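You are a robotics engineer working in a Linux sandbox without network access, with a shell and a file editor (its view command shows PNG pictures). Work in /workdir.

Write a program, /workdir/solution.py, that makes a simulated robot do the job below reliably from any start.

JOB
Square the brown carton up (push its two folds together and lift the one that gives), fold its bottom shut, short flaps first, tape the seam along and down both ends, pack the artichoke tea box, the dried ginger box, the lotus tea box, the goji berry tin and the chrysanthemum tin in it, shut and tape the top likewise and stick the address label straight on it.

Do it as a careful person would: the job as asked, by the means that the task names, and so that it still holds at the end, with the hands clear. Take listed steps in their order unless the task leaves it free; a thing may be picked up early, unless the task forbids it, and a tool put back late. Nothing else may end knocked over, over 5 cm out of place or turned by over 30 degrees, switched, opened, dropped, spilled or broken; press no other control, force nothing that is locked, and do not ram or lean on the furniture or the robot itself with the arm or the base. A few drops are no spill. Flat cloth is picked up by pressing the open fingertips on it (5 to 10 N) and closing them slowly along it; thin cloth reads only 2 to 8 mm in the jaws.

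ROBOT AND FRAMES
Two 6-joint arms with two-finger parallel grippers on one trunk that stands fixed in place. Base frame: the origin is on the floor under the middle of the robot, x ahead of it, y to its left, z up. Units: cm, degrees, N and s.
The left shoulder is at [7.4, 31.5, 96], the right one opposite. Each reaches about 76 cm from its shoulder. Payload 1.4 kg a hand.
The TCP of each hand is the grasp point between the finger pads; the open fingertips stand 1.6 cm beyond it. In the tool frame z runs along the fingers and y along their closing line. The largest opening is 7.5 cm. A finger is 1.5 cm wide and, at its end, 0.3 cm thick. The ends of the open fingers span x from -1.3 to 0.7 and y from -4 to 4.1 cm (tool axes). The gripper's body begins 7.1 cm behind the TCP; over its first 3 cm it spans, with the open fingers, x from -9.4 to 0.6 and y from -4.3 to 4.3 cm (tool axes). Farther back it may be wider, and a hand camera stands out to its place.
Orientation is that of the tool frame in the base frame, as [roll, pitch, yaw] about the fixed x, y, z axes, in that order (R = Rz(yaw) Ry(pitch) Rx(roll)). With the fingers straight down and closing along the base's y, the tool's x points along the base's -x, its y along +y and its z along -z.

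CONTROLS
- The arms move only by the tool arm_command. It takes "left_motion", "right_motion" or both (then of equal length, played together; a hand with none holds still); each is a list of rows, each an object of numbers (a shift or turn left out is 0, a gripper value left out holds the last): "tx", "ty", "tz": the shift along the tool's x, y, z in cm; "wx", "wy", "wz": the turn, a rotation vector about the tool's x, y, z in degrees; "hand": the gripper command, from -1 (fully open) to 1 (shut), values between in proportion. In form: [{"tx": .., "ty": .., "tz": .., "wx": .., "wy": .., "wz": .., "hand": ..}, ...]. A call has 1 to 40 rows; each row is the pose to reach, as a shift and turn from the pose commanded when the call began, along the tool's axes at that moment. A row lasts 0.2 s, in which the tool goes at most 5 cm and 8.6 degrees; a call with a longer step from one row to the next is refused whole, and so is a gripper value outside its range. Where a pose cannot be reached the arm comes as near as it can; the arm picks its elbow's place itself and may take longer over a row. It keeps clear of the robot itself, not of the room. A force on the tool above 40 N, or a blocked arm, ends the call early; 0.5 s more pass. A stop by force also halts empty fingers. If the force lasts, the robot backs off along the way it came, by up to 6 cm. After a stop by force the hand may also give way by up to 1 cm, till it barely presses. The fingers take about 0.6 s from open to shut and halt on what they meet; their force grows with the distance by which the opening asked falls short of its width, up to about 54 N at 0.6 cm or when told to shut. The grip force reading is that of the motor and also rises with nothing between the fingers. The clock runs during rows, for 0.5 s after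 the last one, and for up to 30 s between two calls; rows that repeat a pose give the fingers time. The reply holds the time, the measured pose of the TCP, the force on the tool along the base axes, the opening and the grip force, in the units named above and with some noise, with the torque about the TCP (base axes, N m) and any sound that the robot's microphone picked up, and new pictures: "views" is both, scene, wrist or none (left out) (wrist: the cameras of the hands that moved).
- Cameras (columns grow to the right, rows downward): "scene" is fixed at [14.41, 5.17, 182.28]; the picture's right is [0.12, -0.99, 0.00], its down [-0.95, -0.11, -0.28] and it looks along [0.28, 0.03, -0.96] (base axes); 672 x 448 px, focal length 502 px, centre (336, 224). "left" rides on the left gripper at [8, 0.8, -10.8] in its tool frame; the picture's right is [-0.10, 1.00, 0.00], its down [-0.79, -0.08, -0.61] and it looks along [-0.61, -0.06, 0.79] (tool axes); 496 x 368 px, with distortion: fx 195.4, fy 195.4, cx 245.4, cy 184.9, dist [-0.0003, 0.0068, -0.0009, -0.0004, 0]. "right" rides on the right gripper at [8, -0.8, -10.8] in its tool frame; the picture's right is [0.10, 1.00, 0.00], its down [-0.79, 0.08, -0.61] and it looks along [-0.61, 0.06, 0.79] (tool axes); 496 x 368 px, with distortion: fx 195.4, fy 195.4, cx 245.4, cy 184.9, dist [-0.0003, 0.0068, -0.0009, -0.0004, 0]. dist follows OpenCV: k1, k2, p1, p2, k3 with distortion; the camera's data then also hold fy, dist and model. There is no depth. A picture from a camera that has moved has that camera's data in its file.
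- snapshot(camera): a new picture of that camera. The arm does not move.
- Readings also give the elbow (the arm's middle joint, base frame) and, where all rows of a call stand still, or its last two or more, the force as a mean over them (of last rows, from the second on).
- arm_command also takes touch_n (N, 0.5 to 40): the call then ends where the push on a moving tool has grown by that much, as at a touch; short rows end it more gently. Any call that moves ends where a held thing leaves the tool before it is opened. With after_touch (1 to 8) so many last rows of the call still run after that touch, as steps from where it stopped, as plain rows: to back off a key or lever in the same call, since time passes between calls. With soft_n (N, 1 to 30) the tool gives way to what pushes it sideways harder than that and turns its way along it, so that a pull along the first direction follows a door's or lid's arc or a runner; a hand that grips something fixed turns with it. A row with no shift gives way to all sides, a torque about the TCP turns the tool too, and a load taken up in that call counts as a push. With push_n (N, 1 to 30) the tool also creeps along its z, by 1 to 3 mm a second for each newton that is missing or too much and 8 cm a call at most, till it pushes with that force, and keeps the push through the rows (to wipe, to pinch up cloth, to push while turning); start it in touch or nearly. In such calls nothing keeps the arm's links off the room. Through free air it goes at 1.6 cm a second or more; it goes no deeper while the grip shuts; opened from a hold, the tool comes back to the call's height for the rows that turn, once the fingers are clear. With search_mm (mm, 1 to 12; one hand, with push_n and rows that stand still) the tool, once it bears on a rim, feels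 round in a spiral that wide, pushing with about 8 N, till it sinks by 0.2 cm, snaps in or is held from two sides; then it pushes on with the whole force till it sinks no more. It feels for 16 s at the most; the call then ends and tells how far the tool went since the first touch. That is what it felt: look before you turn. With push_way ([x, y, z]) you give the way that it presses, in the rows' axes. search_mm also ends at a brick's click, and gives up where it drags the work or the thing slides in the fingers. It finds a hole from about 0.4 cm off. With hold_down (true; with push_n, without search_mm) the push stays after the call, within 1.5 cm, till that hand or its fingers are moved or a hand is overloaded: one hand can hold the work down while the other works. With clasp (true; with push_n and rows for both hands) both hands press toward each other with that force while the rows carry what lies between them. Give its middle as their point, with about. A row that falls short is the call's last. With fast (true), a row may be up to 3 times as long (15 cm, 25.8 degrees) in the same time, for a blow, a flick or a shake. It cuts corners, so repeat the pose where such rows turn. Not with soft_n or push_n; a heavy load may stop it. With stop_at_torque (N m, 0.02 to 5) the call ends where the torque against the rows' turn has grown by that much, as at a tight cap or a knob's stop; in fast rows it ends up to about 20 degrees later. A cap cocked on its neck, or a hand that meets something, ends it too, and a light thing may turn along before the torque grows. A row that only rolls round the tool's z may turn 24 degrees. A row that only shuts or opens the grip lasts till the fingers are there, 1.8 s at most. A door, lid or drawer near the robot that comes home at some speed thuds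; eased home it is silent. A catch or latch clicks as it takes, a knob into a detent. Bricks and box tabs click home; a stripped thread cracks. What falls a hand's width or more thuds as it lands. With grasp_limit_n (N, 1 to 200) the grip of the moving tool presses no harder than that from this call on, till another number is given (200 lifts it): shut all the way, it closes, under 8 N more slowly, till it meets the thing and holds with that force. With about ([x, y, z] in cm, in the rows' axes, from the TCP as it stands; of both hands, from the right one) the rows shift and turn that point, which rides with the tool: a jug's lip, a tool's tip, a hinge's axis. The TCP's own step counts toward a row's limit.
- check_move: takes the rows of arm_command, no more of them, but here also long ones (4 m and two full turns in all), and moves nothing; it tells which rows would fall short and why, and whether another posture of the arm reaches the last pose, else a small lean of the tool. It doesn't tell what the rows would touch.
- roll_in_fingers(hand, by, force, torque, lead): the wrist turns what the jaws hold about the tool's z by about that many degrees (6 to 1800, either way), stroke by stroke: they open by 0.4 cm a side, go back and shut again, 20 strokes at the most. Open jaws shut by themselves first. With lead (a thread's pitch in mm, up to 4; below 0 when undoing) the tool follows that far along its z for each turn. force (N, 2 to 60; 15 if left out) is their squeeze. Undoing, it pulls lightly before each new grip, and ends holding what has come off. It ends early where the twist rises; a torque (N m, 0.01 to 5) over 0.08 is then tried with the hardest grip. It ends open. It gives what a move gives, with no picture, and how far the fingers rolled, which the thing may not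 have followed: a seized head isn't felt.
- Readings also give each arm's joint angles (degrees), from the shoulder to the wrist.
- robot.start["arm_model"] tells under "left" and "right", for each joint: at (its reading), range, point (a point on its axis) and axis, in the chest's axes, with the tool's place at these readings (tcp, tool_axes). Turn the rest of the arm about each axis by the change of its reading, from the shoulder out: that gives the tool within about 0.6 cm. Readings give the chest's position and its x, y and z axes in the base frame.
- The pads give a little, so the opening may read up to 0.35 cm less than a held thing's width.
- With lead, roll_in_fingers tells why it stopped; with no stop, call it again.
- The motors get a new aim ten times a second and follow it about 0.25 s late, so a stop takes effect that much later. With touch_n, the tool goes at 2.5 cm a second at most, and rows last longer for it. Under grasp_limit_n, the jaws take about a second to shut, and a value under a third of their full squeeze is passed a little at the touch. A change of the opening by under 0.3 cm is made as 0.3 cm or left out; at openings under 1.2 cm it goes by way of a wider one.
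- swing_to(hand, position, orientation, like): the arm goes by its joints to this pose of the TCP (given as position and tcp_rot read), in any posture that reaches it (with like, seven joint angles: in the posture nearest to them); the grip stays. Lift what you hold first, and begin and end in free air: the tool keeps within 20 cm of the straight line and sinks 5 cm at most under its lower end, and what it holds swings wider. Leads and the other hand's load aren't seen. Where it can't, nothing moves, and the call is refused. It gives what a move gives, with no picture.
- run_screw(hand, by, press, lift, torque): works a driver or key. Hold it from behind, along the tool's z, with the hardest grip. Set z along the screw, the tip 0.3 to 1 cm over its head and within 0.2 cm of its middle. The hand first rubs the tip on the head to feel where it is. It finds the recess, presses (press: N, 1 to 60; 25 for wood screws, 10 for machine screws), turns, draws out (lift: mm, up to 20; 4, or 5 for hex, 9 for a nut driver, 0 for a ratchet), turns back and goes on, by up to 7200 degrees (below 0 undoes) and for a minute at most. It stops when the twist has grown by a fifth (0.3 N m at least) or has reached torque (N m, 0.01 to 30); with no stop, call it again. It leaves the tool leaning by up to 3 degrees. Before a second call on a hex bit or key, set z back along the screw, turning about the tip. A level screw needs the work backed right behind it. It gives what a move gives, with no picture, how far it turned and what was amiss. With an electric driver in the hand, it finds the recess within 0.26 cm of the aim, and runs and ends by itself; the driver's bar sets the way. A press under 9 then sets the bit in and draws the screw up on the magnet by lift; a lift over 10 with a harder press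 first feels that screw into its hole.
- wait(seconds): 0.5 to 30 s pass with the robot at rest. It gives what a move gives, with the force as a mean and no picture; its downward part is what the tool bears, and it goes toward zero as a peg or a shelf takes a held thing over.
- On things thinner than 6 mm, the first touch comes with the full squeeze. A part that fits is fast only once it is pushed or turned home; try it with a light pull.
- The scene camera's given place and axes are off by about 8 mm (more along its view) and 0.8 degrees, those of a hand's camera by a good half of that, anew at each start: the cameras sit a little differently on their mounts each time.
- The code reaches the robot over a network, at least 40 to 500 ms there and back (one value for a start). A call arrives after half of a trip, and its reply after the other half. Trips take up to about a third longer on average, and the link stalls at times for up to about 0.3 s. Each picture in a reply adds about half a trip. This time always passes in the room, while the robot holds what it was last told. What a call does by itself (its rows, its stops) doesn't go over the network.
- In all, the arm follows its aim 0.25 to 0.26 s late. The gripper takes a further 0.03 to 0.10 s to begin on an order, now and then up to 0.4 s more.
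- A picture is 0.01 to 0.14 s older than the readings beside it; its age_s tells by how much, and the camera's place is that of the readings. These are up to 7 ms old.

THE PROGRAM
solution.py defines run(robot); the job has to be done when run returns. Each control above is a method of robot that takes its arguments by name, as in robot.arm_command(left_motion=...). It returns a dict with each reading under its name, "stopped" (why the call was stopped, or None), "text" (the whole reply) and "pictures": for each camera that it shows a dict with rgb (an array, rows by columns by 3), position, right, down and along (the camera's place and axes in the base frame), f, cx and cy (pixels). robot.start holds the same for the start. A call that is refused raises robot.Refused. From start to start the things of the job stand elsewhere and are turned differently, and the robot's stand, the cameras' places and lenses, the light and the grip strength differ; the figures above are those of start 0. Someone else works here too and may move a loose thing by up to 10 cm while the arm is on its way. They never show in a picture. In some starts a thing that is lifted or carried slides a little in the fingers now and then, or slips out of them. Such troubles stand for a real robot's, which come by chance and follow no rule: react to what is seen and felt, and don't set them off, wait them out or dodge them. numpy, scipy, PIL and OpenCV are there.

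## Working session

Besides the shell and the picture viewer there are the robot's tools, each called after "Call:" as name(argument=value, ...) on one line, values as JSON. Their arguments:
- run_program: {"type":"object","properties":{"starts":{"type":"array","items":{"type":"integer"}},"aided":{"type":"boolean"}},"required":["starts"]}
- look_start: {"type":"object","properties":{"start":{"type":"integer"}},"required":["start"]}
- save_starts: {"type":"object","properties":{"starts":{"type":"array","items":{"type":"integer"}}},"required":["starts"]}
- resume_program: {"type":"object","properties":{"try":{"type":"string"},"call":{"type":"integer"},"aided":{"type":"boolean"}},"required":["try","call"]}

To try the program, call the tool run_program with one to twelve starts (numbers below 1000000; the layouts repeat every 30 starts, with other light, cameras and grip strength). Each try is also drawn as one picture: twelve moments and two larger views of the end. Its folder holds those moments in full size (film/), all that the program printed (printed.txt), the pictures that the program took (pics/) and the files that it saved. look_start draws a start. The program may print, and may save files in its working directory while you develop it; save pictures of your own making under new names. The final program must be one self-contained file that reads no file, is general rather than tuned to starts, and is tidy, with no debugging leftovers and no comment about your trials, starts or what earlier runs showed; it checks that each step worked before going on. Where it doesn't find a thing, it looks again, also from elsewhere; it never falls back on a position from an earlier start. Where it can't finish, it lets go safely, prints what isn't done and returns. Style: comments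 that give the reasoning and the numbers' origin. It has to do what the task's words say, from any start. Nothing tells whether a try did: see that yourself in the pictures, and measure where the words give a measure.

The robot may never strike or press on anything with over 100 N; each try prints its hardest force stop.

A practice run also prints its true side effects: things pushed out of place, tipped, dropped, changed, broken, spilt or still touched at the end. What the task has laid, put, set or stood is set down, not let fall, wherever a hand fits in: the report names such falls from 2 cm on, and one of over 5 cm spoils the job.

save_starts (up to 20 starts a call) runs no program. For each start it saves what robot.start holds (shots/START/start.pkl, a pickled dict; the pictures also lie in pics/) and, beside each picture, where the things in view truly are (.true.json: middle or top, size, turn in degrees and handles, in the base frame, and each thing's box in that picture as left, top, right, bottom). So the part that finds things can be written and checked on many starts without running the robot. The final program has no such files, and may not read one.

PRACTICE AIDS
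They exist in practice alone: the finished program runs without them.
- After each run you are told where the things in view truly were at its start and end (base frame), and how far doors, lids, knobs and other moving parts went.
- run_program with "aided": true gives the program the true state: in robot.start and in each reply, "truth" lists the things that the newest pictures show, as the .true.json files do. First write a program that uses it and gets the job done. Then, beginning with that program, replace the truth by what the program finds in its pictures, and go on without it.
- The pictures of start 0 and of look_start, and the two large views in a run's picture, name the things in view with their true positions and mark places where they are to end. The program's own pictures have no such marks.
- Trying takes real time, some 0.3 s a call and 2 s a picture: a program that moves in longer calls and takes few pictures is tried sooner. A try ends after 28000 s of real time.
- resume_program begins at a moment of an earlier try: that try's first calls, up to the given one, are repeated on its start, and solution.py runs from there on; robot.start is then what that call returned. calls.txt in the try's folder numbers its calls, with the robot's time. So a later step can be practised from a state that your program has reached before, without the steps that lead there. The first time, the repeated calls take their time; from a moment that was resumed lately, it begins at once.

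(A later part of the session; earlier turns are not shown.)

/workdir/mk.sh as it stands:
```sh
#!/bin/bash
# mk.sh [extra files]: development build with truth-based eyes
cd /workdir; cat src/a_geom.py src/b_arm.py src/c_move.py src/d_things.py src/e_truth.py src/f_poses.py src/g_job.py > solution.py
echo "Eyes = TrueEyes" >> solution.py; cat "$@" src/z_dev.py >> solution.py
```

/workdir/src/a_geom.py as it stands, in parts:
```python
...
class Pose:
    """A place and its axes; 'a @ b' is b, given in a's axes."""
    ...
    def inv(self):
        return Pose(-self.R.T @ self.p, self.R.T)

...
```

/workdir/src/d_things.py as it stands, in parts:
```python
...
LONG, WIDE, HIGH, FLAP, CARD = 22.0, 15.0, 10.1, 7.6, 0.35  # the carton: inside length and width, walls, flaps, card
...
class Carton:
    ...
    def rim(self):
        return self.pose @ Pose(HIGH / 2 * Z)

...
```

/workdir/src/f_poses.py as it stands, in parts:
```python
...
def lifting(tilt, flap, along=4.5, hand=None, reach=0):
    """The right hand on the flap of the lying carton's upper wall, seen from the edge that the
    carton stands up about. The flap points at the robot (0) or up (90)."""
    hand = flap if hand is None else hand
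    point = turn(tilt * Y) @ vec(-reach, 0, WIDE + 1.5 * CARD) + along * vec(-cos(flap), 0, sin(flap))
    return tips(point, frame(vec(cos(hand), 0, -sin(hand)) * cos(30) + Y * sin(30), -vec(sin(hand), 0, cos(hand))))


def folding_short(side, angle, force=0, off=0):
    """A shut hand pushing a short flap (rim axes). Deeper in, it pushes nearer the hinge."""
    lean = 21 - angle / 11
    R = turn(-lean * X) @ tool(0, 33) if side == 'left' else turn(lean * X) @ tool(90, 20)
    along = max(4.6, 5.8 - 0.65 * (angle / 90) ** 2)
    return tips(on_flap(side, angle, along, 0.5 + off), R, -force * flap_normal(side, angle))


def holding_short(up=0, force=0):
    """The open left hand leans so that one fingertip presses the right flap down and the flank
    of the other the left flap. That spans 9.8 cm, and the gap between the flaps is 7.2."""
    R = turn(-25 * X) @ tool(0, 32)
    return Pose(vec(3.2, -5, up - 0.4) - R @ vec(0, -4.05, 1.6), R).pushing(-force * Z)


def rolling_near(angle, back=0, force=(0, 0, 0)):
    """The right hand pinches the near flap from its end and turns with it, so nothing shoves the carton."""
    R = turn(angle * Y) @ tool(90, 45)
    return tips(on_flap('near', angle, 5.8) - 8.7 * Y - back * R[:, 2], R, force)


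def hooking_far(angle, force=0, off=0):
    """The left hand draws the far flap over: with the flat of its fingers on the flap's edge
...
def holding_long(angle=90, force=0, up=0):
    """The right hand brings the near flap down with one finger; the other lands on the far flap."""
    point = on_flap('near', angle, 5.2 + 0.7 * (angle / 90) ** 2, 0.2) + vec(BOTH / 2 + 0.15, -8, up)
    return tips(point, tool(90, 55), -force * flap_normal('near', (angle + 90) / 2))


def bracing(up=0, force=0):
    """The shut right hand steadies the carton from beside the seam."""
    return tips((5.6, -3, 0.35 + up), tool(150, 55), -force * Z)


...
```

```bash
cd /workdir; cat src/g_job.py src/z_dev.py; cat tmp/fake.py
```

```text
# ---------------------------------------------------------------- the job

REST = dict(left=Pose([27, 36, 102], tool(-35, 25)), right=Pose([27, -36, 102], tool(35, 25)))


class Job:
    def __init__(self, robot):
        self.world = World()
        self.arms = Arms(robot, self.world.obstacles)
        self.eyes = Eyes(robot, self.arms, self.world)
        self.gun_home, self.gun_grip = None, GUN_GRIP

    @property
    def carton(self):
        return self.world.carton

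    def steps(self):
        return [('finding the things', self.survey),
                ('squaring the carton', self.square),
                ('standing it bottom up', self.stand_bottom_up),
                ('folding the bottom shut', self.fold_shut),
                ('taping the bottom', self.tape),
                ('laying it on its side', self.lay_down),
                ('standing it upright', self.stand_upright),
                ('packing', self.pack),
                ('folding the top shut', self.fold_shut),
                ('taping the top', self.tape)]

    def survey(self):
        self.arms.travel(opening=dict(left=0, right=0), **REST)
        self.eyes.survey()

    # ------------------------------------------------------------ where to work

    def ease(self, hands, shapes=(), hold=()):
        """How comfortable each of some plans is, in cm: the least gap between the room and the hands'
        poses, the carton's shapes or (on the table) the points in hold. hands: (side, balls, poses of each plan)."""
        blocks = self.world.room()
        eases = [self.arms.ease(side, [p for plan in plans for p in plan], blocks, balls).reshape(len(plans), -1).min(1)
                 for side, balls, plans in hands]
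        if len(shapes):
            eases += [block.gap(np.array(shapes)) for block in blocks]
        if len(hold):
            eases.append(self.world.from_edge(np.array(hold)).min(1))
        return np.min(eases, axis=0)

    def best_place(self, ease, guess, spread=(4, 4, 8), pull=0.03):
        """A random search, ever finer, for a place that is comfortable (3 cm is plenty) and near the guess."""
        guess = best = vec(*guess.p[:2], yaw_of(guess))
        for scale in (1.5, 1, 0.6, 0.35, 0.2):
            tries = np.vstack([best, best + self.arms.dice.normal(0, scale, (30, 3)) * spread])
            eases = np.minimum(ease([spot(*t) for t in tries]), 3)
            pick = np.argmax(eases - pull * np.linalg.norm((tries - guess) * [1, 1, 0.4], axis=1))
            best = tries[pick]
        note('place', f1(best), 'ease %.1f' % eases[pick])  #D
        return spot(*best), eases[pick]

    def ease_at(self, places, hands, shape, hold=()):
        """The same for work whose poses, shape and footing are given in the axes of its place."""
        return self.ease([(side, balls, [[place @ p for p in poses] for place in places]) for side, balls, poses in hands],
                         [np.c_[place @ shape[:, :3], shape[:, 3]] for place in places],
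                         [place @ np.array(hold) for place in places] if len(hold) else ())

    # ------------------------------------------------------------ squaring

    def ease_to_square(self, floors):
        shut = hand_balls(0)
        hands = [('left', shut, [at_left_fold(LEFT_FOLD + Y), dragging('left')]),
                 ('right', hand_balls(NOTCH), [at_right_fold(RIGHT_FOLD - Y), at_right_fold(RIGHT_FOLD, 45), at_right_fold(RIGHT_FOLD, 90)])]
        shape = Carton(Pose(-WIDE / 2 * Y)).points()
        return self.ease_at(floors, hands, shape, [LEFT_FOLD - 2 * X, RIGHT_FOLD - 2 * X])

    def ease_to_overbend(self, floors):
        edge = Pose((HIGH / 2 + FLAP) * X)
        hands = [('left', hand_balls(0), [at_left_fold(LEFT_FOLD + Y)]),
                 ('right', hand_balls(NOTCH), [at_right_fold(RIGHT_FOLD, shear) for shear in (90, 135)]),
                 ('right', hand_balls(5), [edge @ lifting(0, 0, along, 30, HIGH + FLAP) for along in (4.3, 10.5)])]
        shape = np.vstack([Carton(Pose(-WIDE / 2 * cos(shear) * Y), shear=shear).points() for shear in (90, 135)])
        return self.ease_at(floors, hands, shape, [LEFT_FOLD - 4 * X, -LEFT_FOLD - 4 * X])

    def square(self):
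        for force in (17, 22, 27):
            if self.carton.shear < 30:
                self.drag_into_place()
                self.push_folds(force)
            if abs(self.carton.shear - 90) < 12:
                return
        raise Trouble('the carton does not stay square')

    def drag_into_place(self):
        """The hands need room beside both folds."""
        arms = self.arms
        goal, best = self.best_place(self.ease_to_square, self.carton.floor)
        for _ in range(4):
            floor = self.carton.floor
            if self.ease_to_square([floor])[0] > min(best - 0.7, 1.5):
                return
            arms.travel(opening=dict(left=0, right=0), **{s: floor @ dragging(s, 7) for s in SIDES})
            self.eyes.carton()
            floor = self.carton.floor
            way = self.drag_way(floor, goal)
            arms.move(**{s: [floor @ dragging(s, 2), floor @ dragging(s, -0.6)] for s in SIDES}, speed=10)
            pressed = {s: [floor @ dragging(s, force=-4 * Z)] for s in SIDES}
            for place in way:
                for s in SIDES:
                    pose = place @ dragging(s)
                    slide = pose.p - pressed[s][-1].p
                    pressed[s].append(pose.pushing(1.5 * slide / max(norm(slide), 1) - 4 * Z))
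            arms.move(**pressed, speed=8, spin=15)
            arms.move(**{s: [Pose(arms.pose(s).p, arms.goal[s].R) + up * Z for up in (0, 7)] for s in SIDES})
            self.carton.place = goal @ Pose(-WIDE / 2 * Y)
            self.eyes.carton()

    def drag_way(self, start, goal):
        """Straight, or round a corner if the flat carton would brush something."""
        shape, ways = Carton(Pose(-WIDE / 2 * Y)).points(), []
        for along_x, along_y, turned in ((0.5, 0.5, 0.5), (1, 0, 0), (1, 0, 1), (0, 1, 0), (0, 1, 1), (0, 0, 1)):
            via = Pose(start.p + (goal.p - start.p) * [along_x, along_y, 0], start.toward(goal, turned).R)
            ways.append([start.toward(via, 0.5), via, via.toward(goal, 0.5), goal])
        eases = [min(self.ease_at(way, [], shape).min(), 1.5) for way in ways]
        return ways[int(np.argmax(eases))]

    def push_folds(self, force):
        """Push the folds together and lift the right one; then bend the walls past square, as they spring back."""
        arms, floor = self.arms, self.carton.floor

        def both(floor, left, right, shear, push, down=0):
            return dict(left=floor @ at_left_fold(left, push, 2), right=floor @ at_right_fold(right, shear, push, down))

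        def tip(side):
            return floor.inv() @ arms.tip(side)

        left, right = LEFT_FOLD + Y, RIGHT_FOLD - Y
        arms.travel(opening=dict(left=0, right=NOTCH), left=floor @ at_left_fold(left + 6 * Z), right=floor @ at_right_fold(right + 6 * Z))
        self.eyes.carton()
        floor = self.carton.floor
        arms.move(left=[floor @ at_left_fold(left + up * Z) for up in (2, -0.9)],
                  right=[floor @ at_right_fold(right + up * Z) for up in (2, -0.9)], speed=7)
        left, right = vec(*LEFT_FOLD[:2], tip('left')[2]), vec(*RIGHT_FOLD[:2], tip('right')[2])
        arms.move(**both(floor, left, right, FLAT, 3, 2), speed=5)
        arms.move(**both(floor, left, right, FLAT, 6), speed=5)
        left, right = tip('left'), tip('right')
        show(self, 'touch', f1(left), f1(right))  #D
        span = norm(left - right)
        for shear, push in ((10, 10), (11, force), (20, 0.7 * force), (35, 8)):
            arms.move(**both(floor, left, right, shear, push, push * sin(shear) / 2.5), speed=6, rest=2 if shear < 20 else 0)
            show(self, 'th%d' % shear, 'span %.2f' % (span - norm(tip('left') - tip('right'))))  #D
        if span - norm(tip('left') - tip('right')) < 0.9:  # the folds come 1.7 cm nearer if it has opened this far
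            arms.move(**both(floor, left, right, FLAT, 3), speed=6)
            arms.move(left=[floor @ at_left_fold(left + Y + up * Z) for up in (0, 7)],
                      right=[floor @ at_right_fold(right - Y + up * Z) for up in (0, 7)], speed=10)
            self.eyes.carton()
            return
        rising = [both(floor, left, right, shear, push, down) for shear, push, down in ((55, 5.6, 3.6), (75, 4.8, 4.2), (90, 4.5, 4.6))]
        arms.move(**{s: [poses[s] for poses in rising] for s in SIDES}, speed=8)
        floor, _ = self.best_place(self.ease_to_overbend, floor, (3, 3, 5))
        arms.move(left=floor @ at_left_fold(left, 5.5, 1), right=floor @ at_right_fold(right, 90, 3.5, 4.6), speed=6, spin=10)
        show(self, 'shift')  #D

        def leaning(shear, onward, inward):
            return floor @ at_right_fold(right, shear, onward * sin(shear) + inward * cos(shear), inward * sin(shear) - onward * cos(shear))

        # From here the right hand's own weight on the wall keeps the carton from sliding.
        arms.move(left=floor @ at_left_fold(left, 2, 1), right=leaning(100, 2.5, 7), speed=6)
        arms.move(left=[floor @ at_left_fold(left + [0, 1, 1]), floor @ at_left_fold(left + [0, 4, 9])], speed=12)
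        self.world.carton = Carton(floor @ Pose(-WIDE / 2 * cos(100) * Y), shear=100)
        arms.travel(left=REST['left'])
        arms.move(right=[leaning(shear, 2.5, inward) for shear, inward in ((112, 5), (125, 4), (135, 3.5))], speed=8)
        show(self, 'over')  #D
        arms.wait(8)  # the creases give a little more with time
        arms.move(right=[floor @ at_right_fold(right, shear, 0, down) for shear, down in ((125, 3), (112, 2), (100, 1.5), (90, 1))]
                  + [floor @ at_right_fold(right + [0, -4, 4], 90)], speed=8)
        self.world.carton = Carton(floor, shear=90)
        self.eyes.carton()

    # ------------------------------------------------------------ turning the carton

    def ease_to_work(self, places, upright):
        """For all that is done to the standing carton."""
        carton = Carton(Pose(), lying=False, shear=90)
        carton.flaps['lower', 'near'] = 90 * upright
        rim, shut, gun = carton.rim, hand_balls(0), np.vstack([hand_balls(2.2), self.gun_balls()])
        hands = [('left', shut, [folding_short('left', 0, off=2), hooking_far(0, off=1.5) + 3 * Z, holding_short(9)]),
                 ('right', shut, [folding_short('right', 0, off=2), rolling_near(0, 4), rolling_near(76), holding_long(), bracing()]),
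                 ('left', gun, [gun_over(y, z, lean) @ GUN_GRIP for y, z, lean, _, _ in (TAPE_RIGHT[0], TAPE_TOP[0], TAPE_TOP[-1], TAPE_LEFT[-1])])]
        if upright:
            hands.append(('left', shut, [packing(slot, up) for slot in SLOTS['box'] + SLOTS['tin'] for up in (0, OVER_FLAPS)]))
        gun, self.world.gun = self.world.gun, None  # it is in the hand when the hand is over its place
        with_gun = self.ease_at(places, [(s, b, [rim @ p for p in poses]) for s, b, poses in hands[2:3]], carton.points())
        self.world.gun = gun
        corners = [(x, y, 0) for x in (-8.5, 8.5) for y in (-12, 12)]
        return np.minimum(with_gun, self.ease_at(places, [(s, b, [rim @ p for p in poses]) for s, b, poses in hands[:2] + hands[3:]],
                                                 carton.points(), corners))

    def gun_balls(self):
        return np.c_[self.gun_grip.inv() @ GUN_BALLS[:, :3], GUN_BALLS[:, 3]]

    def stand_bottom_up(self):
        self.stand_up(False)

    def stand_upright(self):
        self.stand_up(True)

    def stand_up(self, upright):
        """Lift the lying carton by its upper flap till it hangs, and set it down on its far end."""
        arms = self.arms
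        place, _ = self.best_place(lambda places: self.ease_to_work(places, upright), spot(42, 0, -45), (3, 3, 4))
        beyond = HIGH / 2 + (CARD / 2 if upright else FLAP)
        reach = beyond + HIGH / 2
        arms.travel(opening=dict(right=5), left=REST['left'], right=self.carton.place @ Pose(beyond * X) @ lifting(0, 0, 10.5, 30, reach) + 2 * Z)
        self.eyes.carton()
        start, end = self.carton.place @ Pose(beyond * X), place @ Pose(-(WIDE / 2 + CARD) * X)
        arms.move(right=start @ lifting(0, 0, 4.3, 30, reach), speed=8)
        arms.move(right=start @ lifting(0, 15, 4.3, 30, reach), opening=dict(right=2), speed=8)
        arms.move(right=start @ lifting(0, 30, reach=reach), opening=dict(right=0), rest=3)
        show(self, 'pinch')  #D
        if not 0.1 < arms.width('right') < 0.8:
            raise Trouble('the flap is not between the fingers')
        over = math.degrees(math.atan2(reach, WIDE + 1.5 * CARD))  # at this tilt the hand is right over the edge
        arms.move(right=[start.toward(end @ Pose(-2 * X), share) @ lifting(over * share, 30 + 57 * share, reach=reach) for share in (0.33, 0.66, 1)]
                  + [end @ lifting(over + 9, 87, reach=reach) + 3 * Z], speed=10, rest=3)
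        show(self, 'hang')  #D
        arms.move(right=[(end @ lifting(tilt, 87, reach=reach)).pushing(-1.5 * Z) for tilt in np.linspace(over + 15, 90, 4)], speed=8)
        show(self, 'down')  #D
        arms.move(right=end @ lifting(90, 87, reach=reach), opening=dict(right=2.5), rest=3)
        arms.move(right=end @ lifting(90, 87, 11, reach=reach), speed=10)
        self.carton.place, self.carton.lying = place, False
        self.eyes.carton()

    def ease_to_lay(self, start, ends):
        edge, reach = Pose((HIGH + CARD) / 2 * X), HIGH + CARD / 2
        ways = [laying_down(start, end) for end in ends]
        hands = [(s, hand_balls(6.5), [[point @ clasping(s) for point in way] + [way[-1] @ clasping(s, off=2)] for way in ways]) for s in SIDES]
        lying = self.carton.copy(place=Pose())
        lying.turn_over()
        lift = [('right', hand_balls(5), [edge @ lifting(0, 0, along, 30, reach) for along in (4.3, 10.5)])]
        feet = [(-HIGH / 2 - FLAP, y, 0) for y in (-8, 8)]
        return np.minimum(self.ease(hands), self.ease_at(ends, lift, lying.points(), feet))

    def lay_down(self):
        """Clasp the ends, lift, tip it away and let it down. The hands cannot turn all the way
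        with it, so for the last third it stands on its edge and turns between them."""
        arms, start = self.arms, self.carton.place
        end, _ = self.best_place(lambda ends: self.ease_to_lay(start, ends), spot(start.p[0] + 7, start.p[1] - 6, -15), (3, 3, 6))
        arms.travel(opening=dict(left=6.5, right=6.5), **{s: laying_down(start, end)[0] @ clasping(s, off=3) for s in SIDES})
        self.eyes.carton()
        way = laying_down(self.carton.place, end)
        arms.move(**{s: [way[0] @ clasping(s, off=0.5), way[0] @ clasping(s, 2), way[0] @ clasping(s, 9)] for s in SIDES}, speed=4, rest=2)
        show(self, 'clasp')  #D
        for k in range(1, len(way)):  #D
            arms.move(**{s: way[k] @ clasping(s, 9) for s in SIDES}, speed=7, spin=25); show(self, 'lay%d' % k)  #D
< truncated lines 254-311 >
        arms.move(left=rim @ hooking_far(90, max(force, 9)), right=[rim @ rolling_near(angle, force=-2 * Z) for angle in (60, 68, 76)], speed=6, spin=20)
        show(self, 'roll76'); self.eyes.film()  #D
        arms.move(right=[rim @ rolling_near(angle) for angle in (64, 52, 42)], speed=8, spin=30)
        arms.grip('right', 2)
        arms.move(right=[rim @ rolling_near(42, 4.5), rim @ holding_long(40, up=4)], opening=dict(right=BOTH), speed=10)
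        show(self, 'above'); self.eyes.film()  #D
        arms.move(right=[rim @ holding_long(angle, force) for angle, force in ((40, 0), (55, 3), (70, 6), (85, 8), (90, 9))], speed=6)
        show(self, 'near90')  #D
        arms.move(left=[rim @ hooking_far(90), rim @ hooking_far(90, off=8)], right=rim @ holding_long(90, 13), speed=8)
        self.carton.set_flaps(90, *OUT)
        self.eyes.carton()

    # ------------------------------------------------------------ taping

    def take_gun(self):
        arms, world = self.arms, self.world
        arms.travel(opening=dict(left=5), left=world.gun @ GUN_GRIP + 9 * Z)
        self.eyes.gun()
        gun = world.gun
        self.gun_home = self.gun_home or gun
        arms.move(left=[gun @ GUN_GRIP + 4 * Z, gun @ GUN_GRIP], speed=8)
        if not 1.8 < arms.grip('left', 0, grasp_limit_n=200) < 2.8:
            raise Trouble('the tape gun is not between the fingers')
        world.gun, self.gun_grip = None, GUN_GRIP
        arms.load['left'], arms.held['left'] = (GUN_WEIGHT * Z, GUN_GRIP.inv() @ GUN_BALANCE), self.gun_balls()
        arms.move(left=gun @ GUN_GRIP + 9 * Z, speed=10)

    def put_gun_back(self):
        arms, home = self.arms, self.gun_home @ self.gun_grip
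        arms.travel(left=home + 8 * Z)
        arms.move(left=[home + 2.5 * Z, home], speed=7)
        arms.load['left'], arms.held['left'] = None, np.zeros((0, 4))
        arms.move(left=home, speed=4)
        arms.grip('left', 5)
        self.world.gun = self.gun_home
        arms.move(left=home + 9 * Z, speed=12)

    def tape(self):
        """A short piece holds the flaps, so that the right hand can get out of the way of the whole strip."""
        arms, rim = self.arms, self.carton.rim
        self.take_gun()
        roller, sag = self.gun_grip.inv().p, 0.8  # the gun hangs lower than the joints tell

        def gun(y, z, lean, onward=0, down=0):
            return rim @ (gun_over(y, z + sag, lean) @ self.gun_grip).pushing((0, onward, -down), roller)

        def roller_at():
            return rim.inv() @ (arms.pose('left') @ roller)

        arms.travel(left=gun(0.5, TOP + 4, 12))
        self.eyes.carton()
        rim = self.carton.rim
        arms.move(left=[gun(0.5, TOP + 1.5, 12), gun(0.5, TOP - 0.3, 12), gun(0.5, TOP, 12, 0, 5)], speed=4, rest=2)
        show(self, 'tack', f1(roller_at()))  #D
        sag = float(np.clip(roller_at()[2] - TOP, -0.5, 2))
        arms.move(left=[gun(7.5, TOP, 15, 1, 5), gun(8, TOP + 1, 15)], speed=4)
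        arms.move(left=gun(8, TOP + 13, 20), speed=8)  # the tape tears on the blade once 12 cm hang free
        arms.move(right=[rim @ holding_long(90), rim @ holding_long(90, up=5)], speed=5)
        show(self, 'tacked'); self.eyes.film()  #D
        arms.move(right=[rim @ bracing(4), rim @ bracing(1)], opening=dict(right=0))
        arms.move(right=[rim @ bracing(-0.3), rim @ bracing(0, 11)], speed=5)
        y, z, lean, _, _ = TAPE_RIGHT[0]
        arms.travel(left=gun(y - 2.5, z, lean))
        show(self, 'before', f1(roller_at())); self.eyes.film()  #D
        arms.move(left=[gun(y, z, lean), gun(*TAPE_RIGHT[0])], speed=3, rest=2)
        show(self, 'wall', f1(roller_at()))  #D
        shift = float(np.clip(roller_at()[1] - y, -1, 1))
        for part in (TAPE_RIGHT[1:], TAPE_TOP[:2], TAPE_TOP[2:], TAPE_LEFT[:2], TAPE_LEFT[2:]):
            arms.move(left=[gun(y + shift, z, lean, onward, down) for y, z, lean, onward, down in part], speed=4, spin=25)
            show(self, 'tape', f1(roller_at())); self.eyes.film()  #D
        y, z, lean, _, _ = TAPE_LEFT[-1]
        arms.move(left=[gun(y + shift + 2.5, z, lean), gun(y + 3, z + 6, 40), gun(y + 2, z + 14, 25)], speed=8)
        show(self, 'torn', f1(roller_at()))  #D
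        arms.move(right=[rim @ bracing(), rim @ bracing(6)], speed=8)
        self.put_gun_back()
        self.eyes.carton()

    # ------------------------------------------------------------ packing

    def pack(self):
        slots = {kind: list(places) for kind, places in SLOTS.items()}
        self.arms.travel(right=REST['right'])
        while self.world.goods:
            shoulder = self.arms.chain['left'].points[0]
            name = min(self.world.goods, key=lambda name: norm(self.world.goods[name].p - shoulder))
            self.put_in(name, slots['box' if GOODS[name] is BOX else 'tin'].pop(0))

    def grasp_for(self, name, pitch):
        """Across a box or a tin, from the easiest side. Out of reach, the hand leans toward it."""
        pose, size = self.world.goods[name], GOODS[name]
        ways = [(yaw, lean) for yaw in ((0, 180) if size is BOX else range(0, 360, 15)) for lean in range(-30, 31, 5)]
        grasps = [Pose(GRIP_UP * Z, turn(yaw * Z) @ turn(lean * X) @ tool(0, pitch)) for yaw, lean in ways]
        poses = [pose @ grasp + up * Z for grasp in grasps for up in (0, 7)]
        eases = self.arms.ease('left', poses, self.world.room(without=[pose]), hand_balls(size[1] + 1.6)).reshape(-1, 2).min(1)
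        pick = int(np.argmax(np.minimum(eases, 1) - 0.02 * np.abs(ways)[:, 1]))
        note('grasp', name, ways[pick], 'ease %.1f' % eases[pick])  #D
        return grasps[pick]

    def put_in(self, name, slot):
        arms, world, width = self.arms, self.world, GOODS[name][1]
        grasp = self.grasp_for(name, slot[2])
        arms.travel(opening=dict(left=7.2), left=world.goods[name] @ grasp + 7 * Z)
        self.eyes.good(name)
        grasp = world.goods[name] @ grasp
        arms.move(left=[grasp + 3.5 * Z, grasp], speed=7, rest=1)
        if abs(arms.grip('left', 0, grasp_limit_n=12) - width) > 0.7:
            raise Trouble('the %s is not between the fingers' % name)
        show(self, 'grip', name)  #D
        del world.goods[name]
        middle = vec(0, 0, 0) - tool(0, slot[2]).T @ (GRIP_UP * Z)
        along = tool(0, slot[2]).T @ X * (GOODS[name][0] - width) / 2
        arms.held['left'] = beads(middle - along, middle + along, 2.9, 2)
        arms.move(left=grasp + 7 * Z, speed=10)
        arms.travel(left=self.carton.rim @ packing(slot, OVER_FLAPS))
        self.eyes.carton()
        rim = self.carton.rim
        arms.move(left=[rim @ packing(slot, OVER_FLAPS - 1), rim @ packing(slot, 5)], speed=10)
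        show(self, 'in', name); self.eyes.film()  #D
        arms.move(left=rim @ packing(slot, -0.4), speed=5, rest=1)
        show(self, 'set', name)  #D
        arms.grip('left', width + 0.7, grasp_limit_n=200)
        arms.held['left'] = np.zeros((0, 4))
        arms.move(left=[rim @ packing(slot, 4), rim @ packing(slot, OVER_FLAPS)], speed=12)
        show(self, 'out', name); self.eyes.film()  #D


def pack_state(job):
    def P(p): return p and [p.p.tolist(), p.R.tolist()]
    a, w, c = job.arms, job.world, job.carton
    return dict(n=DEV['n'], T=DEV['T'], aim={s: P(a.aim[s]) for s in SIDES}, goal={s: P(a.goal[s]) for s in SIDES}, push={s: a.goal[s].push for s in SIDES},
                corner=P(w.corner), gun=P(w.gun), label=P(w.label), goods={k: P(v) for k, v in w.goods.items()}, home=P(job.gun_home),
                carton=c and [P(c.place), c.lying, c.shear, list(c.flaps.values())], eyes=getattr(job.eyes, 'state', lambda: None)(),
                model={k: DEV['start'][k] for k in ('arm_model', 'chest position')})
def unpack_state(job, d):
    def P(p): return p and Pose(p[0], np.array(p[1]))
    a, w = job.arms, job.world; DEV.update(n=d['n'], T=d['T'])
    for s in SIDES:
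        a.aim[s], a.goal[s] = P(d['aim'][s]), P(d['goal'][s])
        if d['push'][s]: a.goal[s] = a.goal[s].pushing(*map(np.array, d['push'][s]))
    w.corner, w.gun, w.label, job.gun_home = P(d['corner']), P(d['gun']), P(d['label']), P(d['home']); w.goods = {k: P(v) for k, v in d['goods'].items()}
    if d['carton']: w.carton = Carton(P(d['carton'][0]), *d['carton'][1:3]); w.carton.flaps = dict(zip(w.carton.flaps, d['carton'][3]))
    if d.get('eyes'): job.eyes.restore(d['eyes'])
class Resumed:
    def __init__(s, robot, model): s._r = robot; s.start = dict(robot.start, **model)
    def __getattr__(s, k): return getattr(s._r, k)
def run(robot):
    R = [r for r in globals().get('RESUME', []) if abs(r['clock'] - robot.start['clock']) < 8 and norm(vec(*r['right']) - robot.start['right_position']) < 1.5] if robot.start['clock'] > 1 else []
    R = R and min(R, key=lambda r: abs(r['clock'] - robot.start['clock']) + norm(vec(*r['right']) - robot.start['right_position']))
    if R: robot = Resumed(robot, R['state']['model'])
    DEV['start'] = robot.start; job = Job(robot)
    if R: unpack_state(job, R['state'])
    if fake(robot): robot.job = job
    t0 = time.process_time()
    try:
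        for k, (name, step) in enumerate(job.steps()):
            if R and k < R['step']: continue
            if k >= globals().get('STOP', 99): break
            r = job.arms.reply
            dump(step=k, name=name, clock=r['clock'], right=r['right_position'], state=pack_state(job))
            note('== %d %s: call %d, clock %.0f, cpu %.1f' % (k, name, DEV['n'], r['clock'], time.process_time() - t0)); step()
        note('== end: call %d, clock %.0f, cpu %.1f' % (DEV['n'], job.arms.reply['clock'], time.process_time() - t0))
    except Trouble as e:
        note('TROUBLE', e); job.eyes.film()
        if fake(robot): raise
    except Exception:
        import traceback; note(traceback.format_exc()[-1200:])
        if fake(robot): raise
"""offline stand-in: python tmp/fake.py STARTS [-v]: kinematics + clearance only"""
import sys,pickle,json,os,glob,importlib.util,numpy as np,re
d='/workdir/tmp/fk/%d'%os.getpid(); os.makedirs(d,exist_ok=True); os.chdir(d)
sp=importlib.util.spec_from_file_location('sol','/workdir/solution.py'); S=importlib.util.module_from_spec(sp); sp.loader.exec_module(S)
from scipy.spatial.transform import Rotation
S.STIFFNESS=S.STIFFNESS*1e4
class Refused(Exception): pass
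def truth(n):
    L=lambda k:{t['name']:t for f in sorted(glob.glob('/workdir/shots/%d/pics/000_*.true.json'%k)) for t in json.load(open(f))['things']}
    T,N=L(n),L(29); sh=np.round((np.array(T['lotus tea box']['centre'])-N['lotus tea box']['centre'])/5)*5 if n not in(2,24) else np.array([-5*(n==2),0,0])
    for k in('red tape gun','brown carton',*S.GOODS):
        if k not in T: T[k]=dict(N[k],centre=(N[k]['centre']+sh).tolist())
    T['back wall']=dict(name='back wall',now=178)
    return [t for k,t in T.items() if not k.startswith('brown carton ')]
class Fake:
    Refused=Refused; FAKE=1
    def __init__(s,n):
        s.start=pickle.load(open('/workdir/shots/%d/start.pkl'%n,'rb')); s.start['truth']=truth(n)
        s.K={h:S.Chain(s.start,h) for h in S.SIDES}; s.T={h:s.K[h].pose(np.array(s.start[h+'_joint angles'])[S.JOINTS]) for h in S.SIDES}; s.w={h:7.5 for h in S.SIDES}; s.t=0
        s.T={h:S.Pose(s.start[h+'_position'],Rotation.from_euler('xyz',s.start[h+'_tcp_rot'],degrees=True).as_matrix()) for h in S.SIDES}
    def reply(s,text='',stopped=None):
        r=dict(s.start,text=text,stopped=stopped,clock=s.t)
        for h in S.SIDES:
            T=s.T[h]; r[h+'_position']=T.p.tolist(); r[h+'_tcp_rot']=Rotation.from_matrix(T.R).as_euler('xyz',degrees=True).tolist(); r[h+'_joint angles']=np.insert(s.K[h].solve([T])[0],2,0).tolist(); r[h+'_width']=s.w[h]
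        return r
    def snapshot(s,camera): s.t+=.2; return s.reply()
    def wait(s,seconds): s.t+=seconds; return s.reply()
    def swing_to(s,**k): return s.reply()
    def arm_command(s,left_motion=None,right_motion=None,**kw):
        M={h:m for h,m in(('left',left_motion),('right',right_motion)) if m}; n=len(next(iter(M.values()))); W={}; B={}; w=s.job.world
        f=sys._getframe(); names=[]
        while f: names.append((f.f_code.co_name,f.f_lineno,f.f_locals)); f=f.f_back
        top=[x for x in names if x[2].get('self') is s.job][0]; travel=any(x[0]=='travel' for x in names)
        for h in S.SIDES:
            P=[s.T[h]@S.Pose([r['tx'],r['ty'],r['tz']],S.turn([r['wx'],r['wy'],r['wz']])) for r in M[h]] if h in M else [s.T[h]]*n
            for a,b in zip([s.T[h]]+P,P):
                dd,an=a.gap(b)
                if dd>5 or an>8.6: raise Refused('long row %s %.1f %.1f'%(h,dd,an))
            s.T[h]=P[-1]
            if h in M and 'hand' in M[h][-1]:
                s.w[h]=(1-M[h][-1]['hand'])*3.75
                if s.w[h]==0 and not travel: s.w[h]={'stand_up':.3,'fold_long_flaps':.3,'take_gun':2.2,'put_in':top[2].get('width'),'take_label':.02}.get(top[0],0)
            Q=s.K[h].solve(P); B[h]=s.K[h].body(Q,np.vstack([S.hand_balls(s.w[h]),s.job.arms.held[h]]))
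            if h not in M: continue
            m=np.minimum(Q-s.K[h].low,s.K[h].high-Q).min(0); W['%s j%d'%(h[0],m.argmin()+1)]=(m.min(),4)
            near=[p for p in [w.gun,w.label,*w.goods.values()] if p and not travel and top[0] in('put_in','take_gun','put_gun_back','take_label') and S.norm(p.p-s.T[h].p)<(22 if p is w.gun and 'gun' in top[0] else 11 if p is w.label else 9 if p is top[2].get('self').world.goods.get(top[2].get('name')) else 0)]
            for b in w.room(without=near): W['%s %s'%(h[0],'x'.join('%.0f'%v for v in b.half*2))]=min(W.get('%s %s'%(h[0],'x'.join('%.0f'%v for v in b.half*2)),(99,0)),(b.gap(B[h][:,4:]).min(),.5))
            if w.corner:
                W[h[0]+' table']=(w.table().gap(B[h][:,4:]).min(),1 if travel else -1.6)
                if travel: W[h[0]+' carton']=(min(b.gap(B[h][:,4:]).min() for b in w.carton.plates().values()),1)
        W['arms']=(S.gap_between(B['left'],B['right']).min(),3)
        s.t+=.2*n+.8; bad=' '.join('%s=%.1f'%(k,v) for k,(v,lim) in W.items() if v<lim)
        return s.reply('CLEAR %s:%d%s '%(top[0],top[1],'T'*travel)+bad if bad else '')
if __name__=='__main__':
    for n in eval('[%s]'%sys.argv[1]) if ':' not in sys.argv[1] else range(*map(int,sys.argv[1].split(':'))):
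        f=Fake(n); S._LOG.seek(0); S._LOG.truncate(); S.DEV.update(n=0,T={})
        try: S.run(f)
        finally:
            L=open('log.txt').read().split('\n'); worst={}
            if '-v' in sys.argv: print('\n'.join(l for l in L if re.search('CLEAR|place|==|route|grasp|TROUBLE',l)))
            for a in L:
                m=re.search(r'CLEAR (\w+):\d+(T?) (.*)',a)
                for k,v in re.findall(r'([a-z]+ ?[\w]*)=(-?[\d.]+)',m[3]) if m else []: key=m[1][:11]+m[2]+':'+k.replace(' ','.'); worst[key]=min(worst.get(key,99),float(v))
            print(n,'t%.0f'%f.t,'E',*[l.split('ease ')[1] for l in L if l.startswith('place')],'G',*[l.split('ease ')[1] for l in L if l.startswith('grasp')],*['%s=%.1f'%k for k in worst.items()],flush=True)
```

```bash
cd /workdir; sed -n 205,272p src/g_job.py
```

```text
    def stand_up(self, upright):
        """Lift the lying carton by its upper flap till it hangs, and set it down on its far end."""
        arms = self.arms
        place, _ = self.best_place(lambda places: self.ease_to_work(places, upright), spot(42, 0, -45), (3, 3, 4))
        beyond = HIGH / 2 + (CARD / 2 if upright else FLAP)
        reach = beyond + HIGH / 2
        arms.travel(opening=dict(right=5), left=REST['left'], right=self.carton.place @ Pose(beyond * X) @ lifting(0, 0, 10.5, 30, reach) + 2 * Z)
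        self.eyes.carton()
        start, end = self.carton.place @ Pose(beyond * X), place @ Pose(-(WIDE / 2 + CARD) * X)
        arms.move(right=start @ lifting(0, 0, 4.3, 30, reach), speed=8)
        arms.move(right=start @ lifting(0, 15, 4.3, 30, reach), opening=dict(right=2), speed=8)
        arms.move(right=start @ lifting(0, 30, reach=reach), opening=dict(right=0), rest=3)
        show(self, 'pinch')  #D
        if not 0.1 < arms.width('right') < 0.8:
            raise Trouble('the flap is not between the fingers')
        over = math.degrees(math.atan2(reach, WIDE + 1.5 * CARD))  # at this tilt the hand is right over the edge
        arms.move(right=[start.toward(end @ Pose(-2 * X), share) @ lifting(over * share, 30 + 57 * share, reach=reach) for share in (0.33, 0.66, 1)]
                  + [end @ lifting(over + 9, 87, reach=reach) + 3 * Z], speed=10, rest=3)
        show(self, 'hang')  #D
        arms.move(right=[(end @ lifting(tilt, 87, reach=reach)).pushing(-1.5 * Z) for tilt in np.linspace(over + 15, 90, 4)], speed=8)
        show(self, 'down')  #D
        arms.move(right=end @ lifting(90, 87, reach=reach), opening=dict(right=2.5), rest=3)
        arms.move(right=end @ lifting(90, 87, 11, reach=reach), speed=10)
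        self.carton.place, self.carton.lying = place, False
        self.eyes.carton()

    def ease_to_lay(self, start, ends):
        edge, reach = Pose((HIGH + CARD) / 2 * X), HIGH + CARD / 2
        ways = [laying_down(start, end) for end in ends]
        hands = [(s, hand_balls(6.5), [[point @ clasping(s) for point in way] + [way[-1] @ clasping(s, off=2)] for way in ways]) for s in SIDES]
        lying = self.carton.copy(place=Pose())
        lying.turn_over()
        lift = [('right', hand_balls(5), [edge @ lifting(0, 0, along, 30, reach) for along in (4.3, 10.5)])]
        feet = [(-HIGH / 2 - FLAP, y, 0) for y in (-8, 8)]
        return np.minimum(self.ease(hands), self.ease_at(ends, lift, lying.points(), feet))

    def lay_down(self):
        """Clasp the ends, lift, tip it away and let it down. The hands cannot turn all the way
        with it, so for the last third it stands on its edge and turns between them."""
        arms, start = self.arms, self.carton.place
        end, _ = self.best_place(lambda ends: self.ease_to_lay(start, ends), spot(start.p[0] + 7, start.p[1] - 6, -15), (3, 3, 6))
        arms.travel(opening=dict(left=6.5, right=6.5), **{s: laying_down(start, end)[0] @ clasping(s, off=3) for s in SIDES})
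        self.eyes.carton()
        way = laying_down(self.carton.place, end)
        arms.move(**{s: [way[0] @ clasping(s, off=0.5), way[0] @ clasping(s, 2), way[0] @ clasping(s, 9)] for s in SIDES}, speed=4, rest=2)
        show(self, 'clasp')  #D
        for k in range(1, len(way)):  #D
            arms.move(**{s: way[k] @ clasping(s, 9) for s in SIDES}, speed=7, spin=25); show(self, 'lay%d' % k)  #D
        if 0:  #D
            arms.move(**{s: [point @ clasping(s, 9) for point in way[1:]] for s in SIDES}, speed=7, spin=25)
        arms.move(**{s: [way[-1] @ clasping(s), way[-1] @ clasping(s, off=2.5)] for s in SIDES}, speed=5)
        self.carton.turn_over()
        self.carton.place = end
        self.eyes.carton()

    # ------------------------------------------------------------ folding

    def fold_shut(self):
        self.fold_short_flaps()
        self.fold_long_flaps()

    def fold_short_flaps(self):
        """Both at once, so that the pushes cancel, and well past flat: they spring back by two fifths."""
        arms = self.arms
        arms.travel(opening=dict(left=0, right=0), **{s: self.carton.rim @ folding_short(s, 0, off=3) for s in SIDES})
        self.eyes.carton()
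        rim = self.carton.rim
```

View /workdir/start0/pics/000_scene.png

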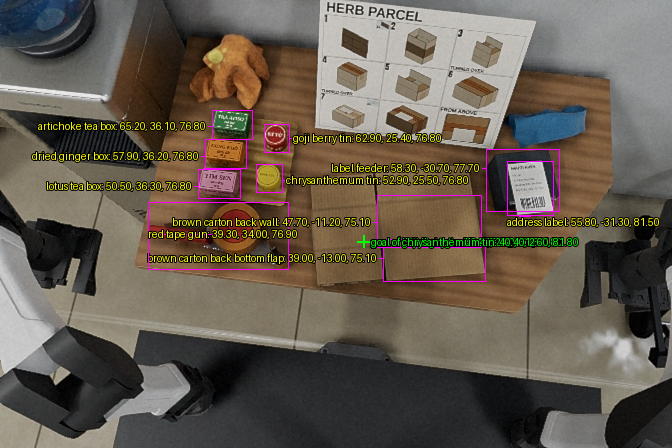

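```bash
cd /workdir; sed -n 272,316p src/g_job.py; cat tmp/res.py; cat lg.sh
```

```text
        rim = self.carton.rim
        arms.move(**{s: [rim @ folding_short(s, 0, off=off) for off in (1.2, -0.2)] for s in SIDES}, speed=5)
        force = dict.fromkeys(SIDES, 4.0)
        for angles in ((12, 35), (60, 85), (105, 126), (126,)):
            arms.move(**{s: [rim @ folding_short(s, angle, force[s]) for angle in angles] for s in SIDES}, speed=7)
            for s in SIDES:  # about 1 N more for each cm that a hand lags
                lag = (arms.tip(s) - arms.goal[s] @ TIP) @ rim.R @ flap_normal(s, angles[-1])
                force[s] = float(np.clip(force[s] + lag, 2, 10))
            show(self, 'short%d' % angles[-1], f1(force.values()))  #D
        arms.move(**{s: [rim @ folding_short(s, 100, force[s] / 2), rim @ folding_short(s, 70), rim @ folding_short(s, 60, off=2),
                         rim @ folding_short(s, 60, off=2) + 6 * Z] for s in SIDES}, speed=10)
        self.carton.set_flaps(75, 'left', 'right')
        self.eyes.carton()

    def fold_long_flaps(self):
        """A long flap jams on short flaps that stand up, so the left hand holds those down until the near
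        flap covers them. Ends with the right hand holding both long flaps shut."""
        arms, rim = self.arms, self.carton.rim
        arms.travel(opening=dict(left=7.5, right=4), left=rim @ holding_short(10), right=rim @ rolling_near(0, 5))
        self.eyes.carton()
        rim = self.carton.rim
        arms.move(left=[rim @ holding_short(4), rim @ holding_short(0, 2.5)], right=[rim @ rolling_near(0, 4), rim @ rolling_near(0)], speed=7)
        show(self, 'holder')  #D
        if not 0.1 < arms.grip('right', 0) < 0.8:
            raise Trouble('the near flap is not between the fingers')
        show(self, 'pinched')  #D
        arms.move(right=[rim @ rolling_near(angle, force=-3 * Z) for angle in (10, 20, 30, 40)], speed=6, spin=20)
        show(self, 'roll40'); self.eyes.film()  #D
        arms.move(left=[rim @ holding_short(2), rim @ holding_short(12)], speed=12)
        arms.move(left=[rim @ hooking_far(0, off=1.5) + 5 * Z, rim @ hooking_far(0, off=1.5), rim @ hooking_far(0)],
                  right=rim @ rolling_near(50, force=-3 * Z), speed=10)
        show(self, 'hook'); self.eyes.film()  #D
        force = 5.5
        for angles in ((12, 25), (38, 55), (72, 90)):
            # The right hand takes the sideways part of the pull.
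            arms.move(left=[rim @ hooking_far(angle, force) for angle in angles],
                      right=[rim @ rolling_near(50, force=0.6 * force * cos(max(angle, 38)) * X - 2 * Z) for angle in angles], speed=6)
            lag = (arms.tip('left') - arms.goal['left'] @ TIP) @ rim.R @ flap_normal('far', angles[-1])
            force = float(np.clip(force + 1 + lag, 4, 12))
            show(self, 'far%d' % angles[-1], '%.1f' % force)  #D
        arms.move(left=rim @ hooking_far(90, max(force, 9)), right=[rim @ rolling_near(angle, force=-2 * Z) for angle in (60, 68, 76)], speed=6, spin=20)
        show(self, 'roll76'); self.eyes.film()  #D
        arms.move(right=[rim @ rolling_near(angle) for angle in (64, 52, 42)], speed=8, spin=30)
        arms.grip('right', 2)
        arms.move(right=[rim @ rolling_near(42, 4.5), rim @ holding_long(40, up=4)], opening=dict(right=BOTH), speed=10)
"""res.py RUN:STEP ... -> tmp/r.py with the states; prints the calls to resume from"""
import sys,json
R=[]
for a in sys.argv[1:]:
    run,step=a.split(':'); d=[d for d in map(json.loads,open('/workdir/runs/%s/dat.jsonl'%run)) if d.get('step')==int(step)][-1]
    R.append(d); print(run,d['name'],'call',d['state']['n'])
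open('/workdir/tmp/r.py','w').write('\nRESUME = json.loads(%r)\n'%json.dumps(R))
#!/bin/bash
# compact log
awk '/^     [CGL]/{$1=""; printf " #%s", $0; next}{printf "\n%s",$0}' $1/log.txt | sed 's/ w0.00//g; s/ t[0-9.]* r[0-9]* / /; s/stopped in row/row/; s/  */ /g' | grep -v "stops so far" | cut -c1-${2:-220}; echo
```

```bash
cd /workdir; python3 - <<'E'
import re
p='src/g_job.py'; s=open(p).read()
s=s.replace("""        hands = [('left', shut, [folding_short('left', 0, off=2), hooking_far(0, off=1.5) + 3 * Z, holding_short(9)]),
                 ('right', shut, [folding_short('right', 0, off=2), rolling_near(0, 4), rolling_near(76), holding_long(), bracing()]),
""","""        edge = rim.inv() @ Pose(-(WIDE / 2 + CARD) * X)
        stood = [edge @ lifting(90, 87, along, reach=rim.p[2]) for along in (4.5, 10)]
        hands = [('left', shut, [folding_short('left', 0, off=2), hooking_far(0, off=1.5) + 3 * Z, holding_short(9)]),
                 ('right', shut, [folding_short('right', 0, off=2), rolling_near(0, 4), rolling_near(76), holding_long(), bracing(4)] + stood),
""")
s=s.replace("lifting(90, 87, 11, reach=reach)","lifting(90, 87, 10, reach=reach)").replace("holding_short(12)","holding_short(9.5)").replace("rim @ bracing(6)","rim @ bracing(4)")
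open(p,'w').write(s)
E
./mk.sh /dev/null; python3 tmp/fake.py 29 -v
```

```text
== 0 finding the things: call 0, clock 0, cpu 0.0
== 1 squaring the carton: call 4, clock 2, cpu 0.0
place (42.5 -3.6 -10.5) ease 3.0
place (47.5 -7.7 -8.9) ease 2.5
== 2 standing it bottom up: call 36, clock 49, cpu 0.5
place (43.3 1.1 -44.3) ease -1.2
== 3 folding the bottom shut: call 50, clock 70, cpu 0.9
   >> 73  CLEAR fold_long_flaps:1099 l j3=-10.0
   >> 80  CLEAR fold_long_flaps:1112 arms=2.9
   >> 81  CLEAR fold_long_flaps:1113 arms=2.9
   >> 82  CLEAR fold_long_flaps:1114 arms=2.5
   >> 84  CLEAR fold_long_flaps:1116 arms=2.0
   >> 85  CLEAR fold_long_flaps:1118 arms=2.9
== 4 taping the bottom: call 88, clock 117, cpu 1.3
   >> 99  CLEAR tape:1162 arms=2.3
   >> 113  CLEAR tape:1178 arms=2.4
== 5 laying it on its side: call 129, clock 192, cpu 2.7
place (50.3 -4.9 -15.0) ease 2.3
== 6 standing it upright: call 145, clock 211, cpu 3.5
place (43.3 7.1 -34.8) ease -0.6
== 7 packing: call 159, clock 232, cpu 4.1
grasp lotus tea box (0, 0) ease 0.6
   >> 164  CLEAR put_in:1214 l 10x10x6=0.1 l 8x5x4=0.5
grasp chrysanthemum tin (0, 0) ease 1.6
   >> 183  CLEAR put_in:1223T l j4=-5.1
   >> 187  CLEAR put_in:1226 l j4=-2.6
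   >> 191  CLEAR put_in:1232 l j4=-5.1
grasp dried ginger box (0, 5) ease 1.0
   >> 193  CLEAR put_in:1211T l j4=-1.8
   >> 199  CLEAR put_in:1223T l j4=3.9
grasp goji berry tin (180, -15) ease 2.1
   >> 209  CLEAR put_in:1211T l j3=2.9
   >> 215  CLEAR put_in:1223T l j4=-5.1
   >> 219  CLEAR put_in:1226 l j4=-2.5
   >> 223  CLEAR put_in:1232 l j4=-5.1
grasp artichoke tea box (180, -20) ease 1.5
   >> 225  CLEAR put_in:1211T l j4=-2.9
   >> 231  CLEAR put_in:1223T l j4=-0.4
   >> 235  CLEAR put_in:1226 l j4=2.1
   >> 239  CLEAR put_in:1232 l j4=-0.4
== 8 folding the top shut: call 240, clock 363, cpu 6.5
   >> 270  CLEAR fold_long_flaps:1112 arms=2.9
   >> 271  CLEAR fold_long_flaps:1113 arms=2.9
   >> 272  CLEAR fold_long_flaps:1114 arms=2.5
   >> 274  CLEAR fold_long_flaps:1116 arms=2.0
   >> 275  CLEAR fold_long_flaps:1118 arms=2.9
== 9 taping the top: call 278, clock 410, cpu 6.8
   >> 289  CLEAR tape:1162 arms=2.3
   >> 296  CLEAR tape:1172T arms=2.6
   >> 298  CLEAR tape:1174 arms=2.9
   >> 303  CLEAR tape:1178 arms=2.4
   >> 312  CLEAR put_gun_back:1139T l carton=0.7
== end: call 319, clock 484, cpu 8.0
29 t485 E 3.0 2.5 -1.2 2.3 -0.6 G 0.6 1.6 1.0 2.1 1.5 fold_long_f:l.j3=-10.0 fold_long_f:arms=2.0 tape:arms=2.3 put_in:l.10x10x6=0.1 put_in:l.8x5x4=0.5 put_inT:l.j4=-5.1 put_in:l.j4=-5.1 put_inT:l.j3=2.9 tapeT:arms=2.6 put_gun_bacT:l.carton=0.7
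```

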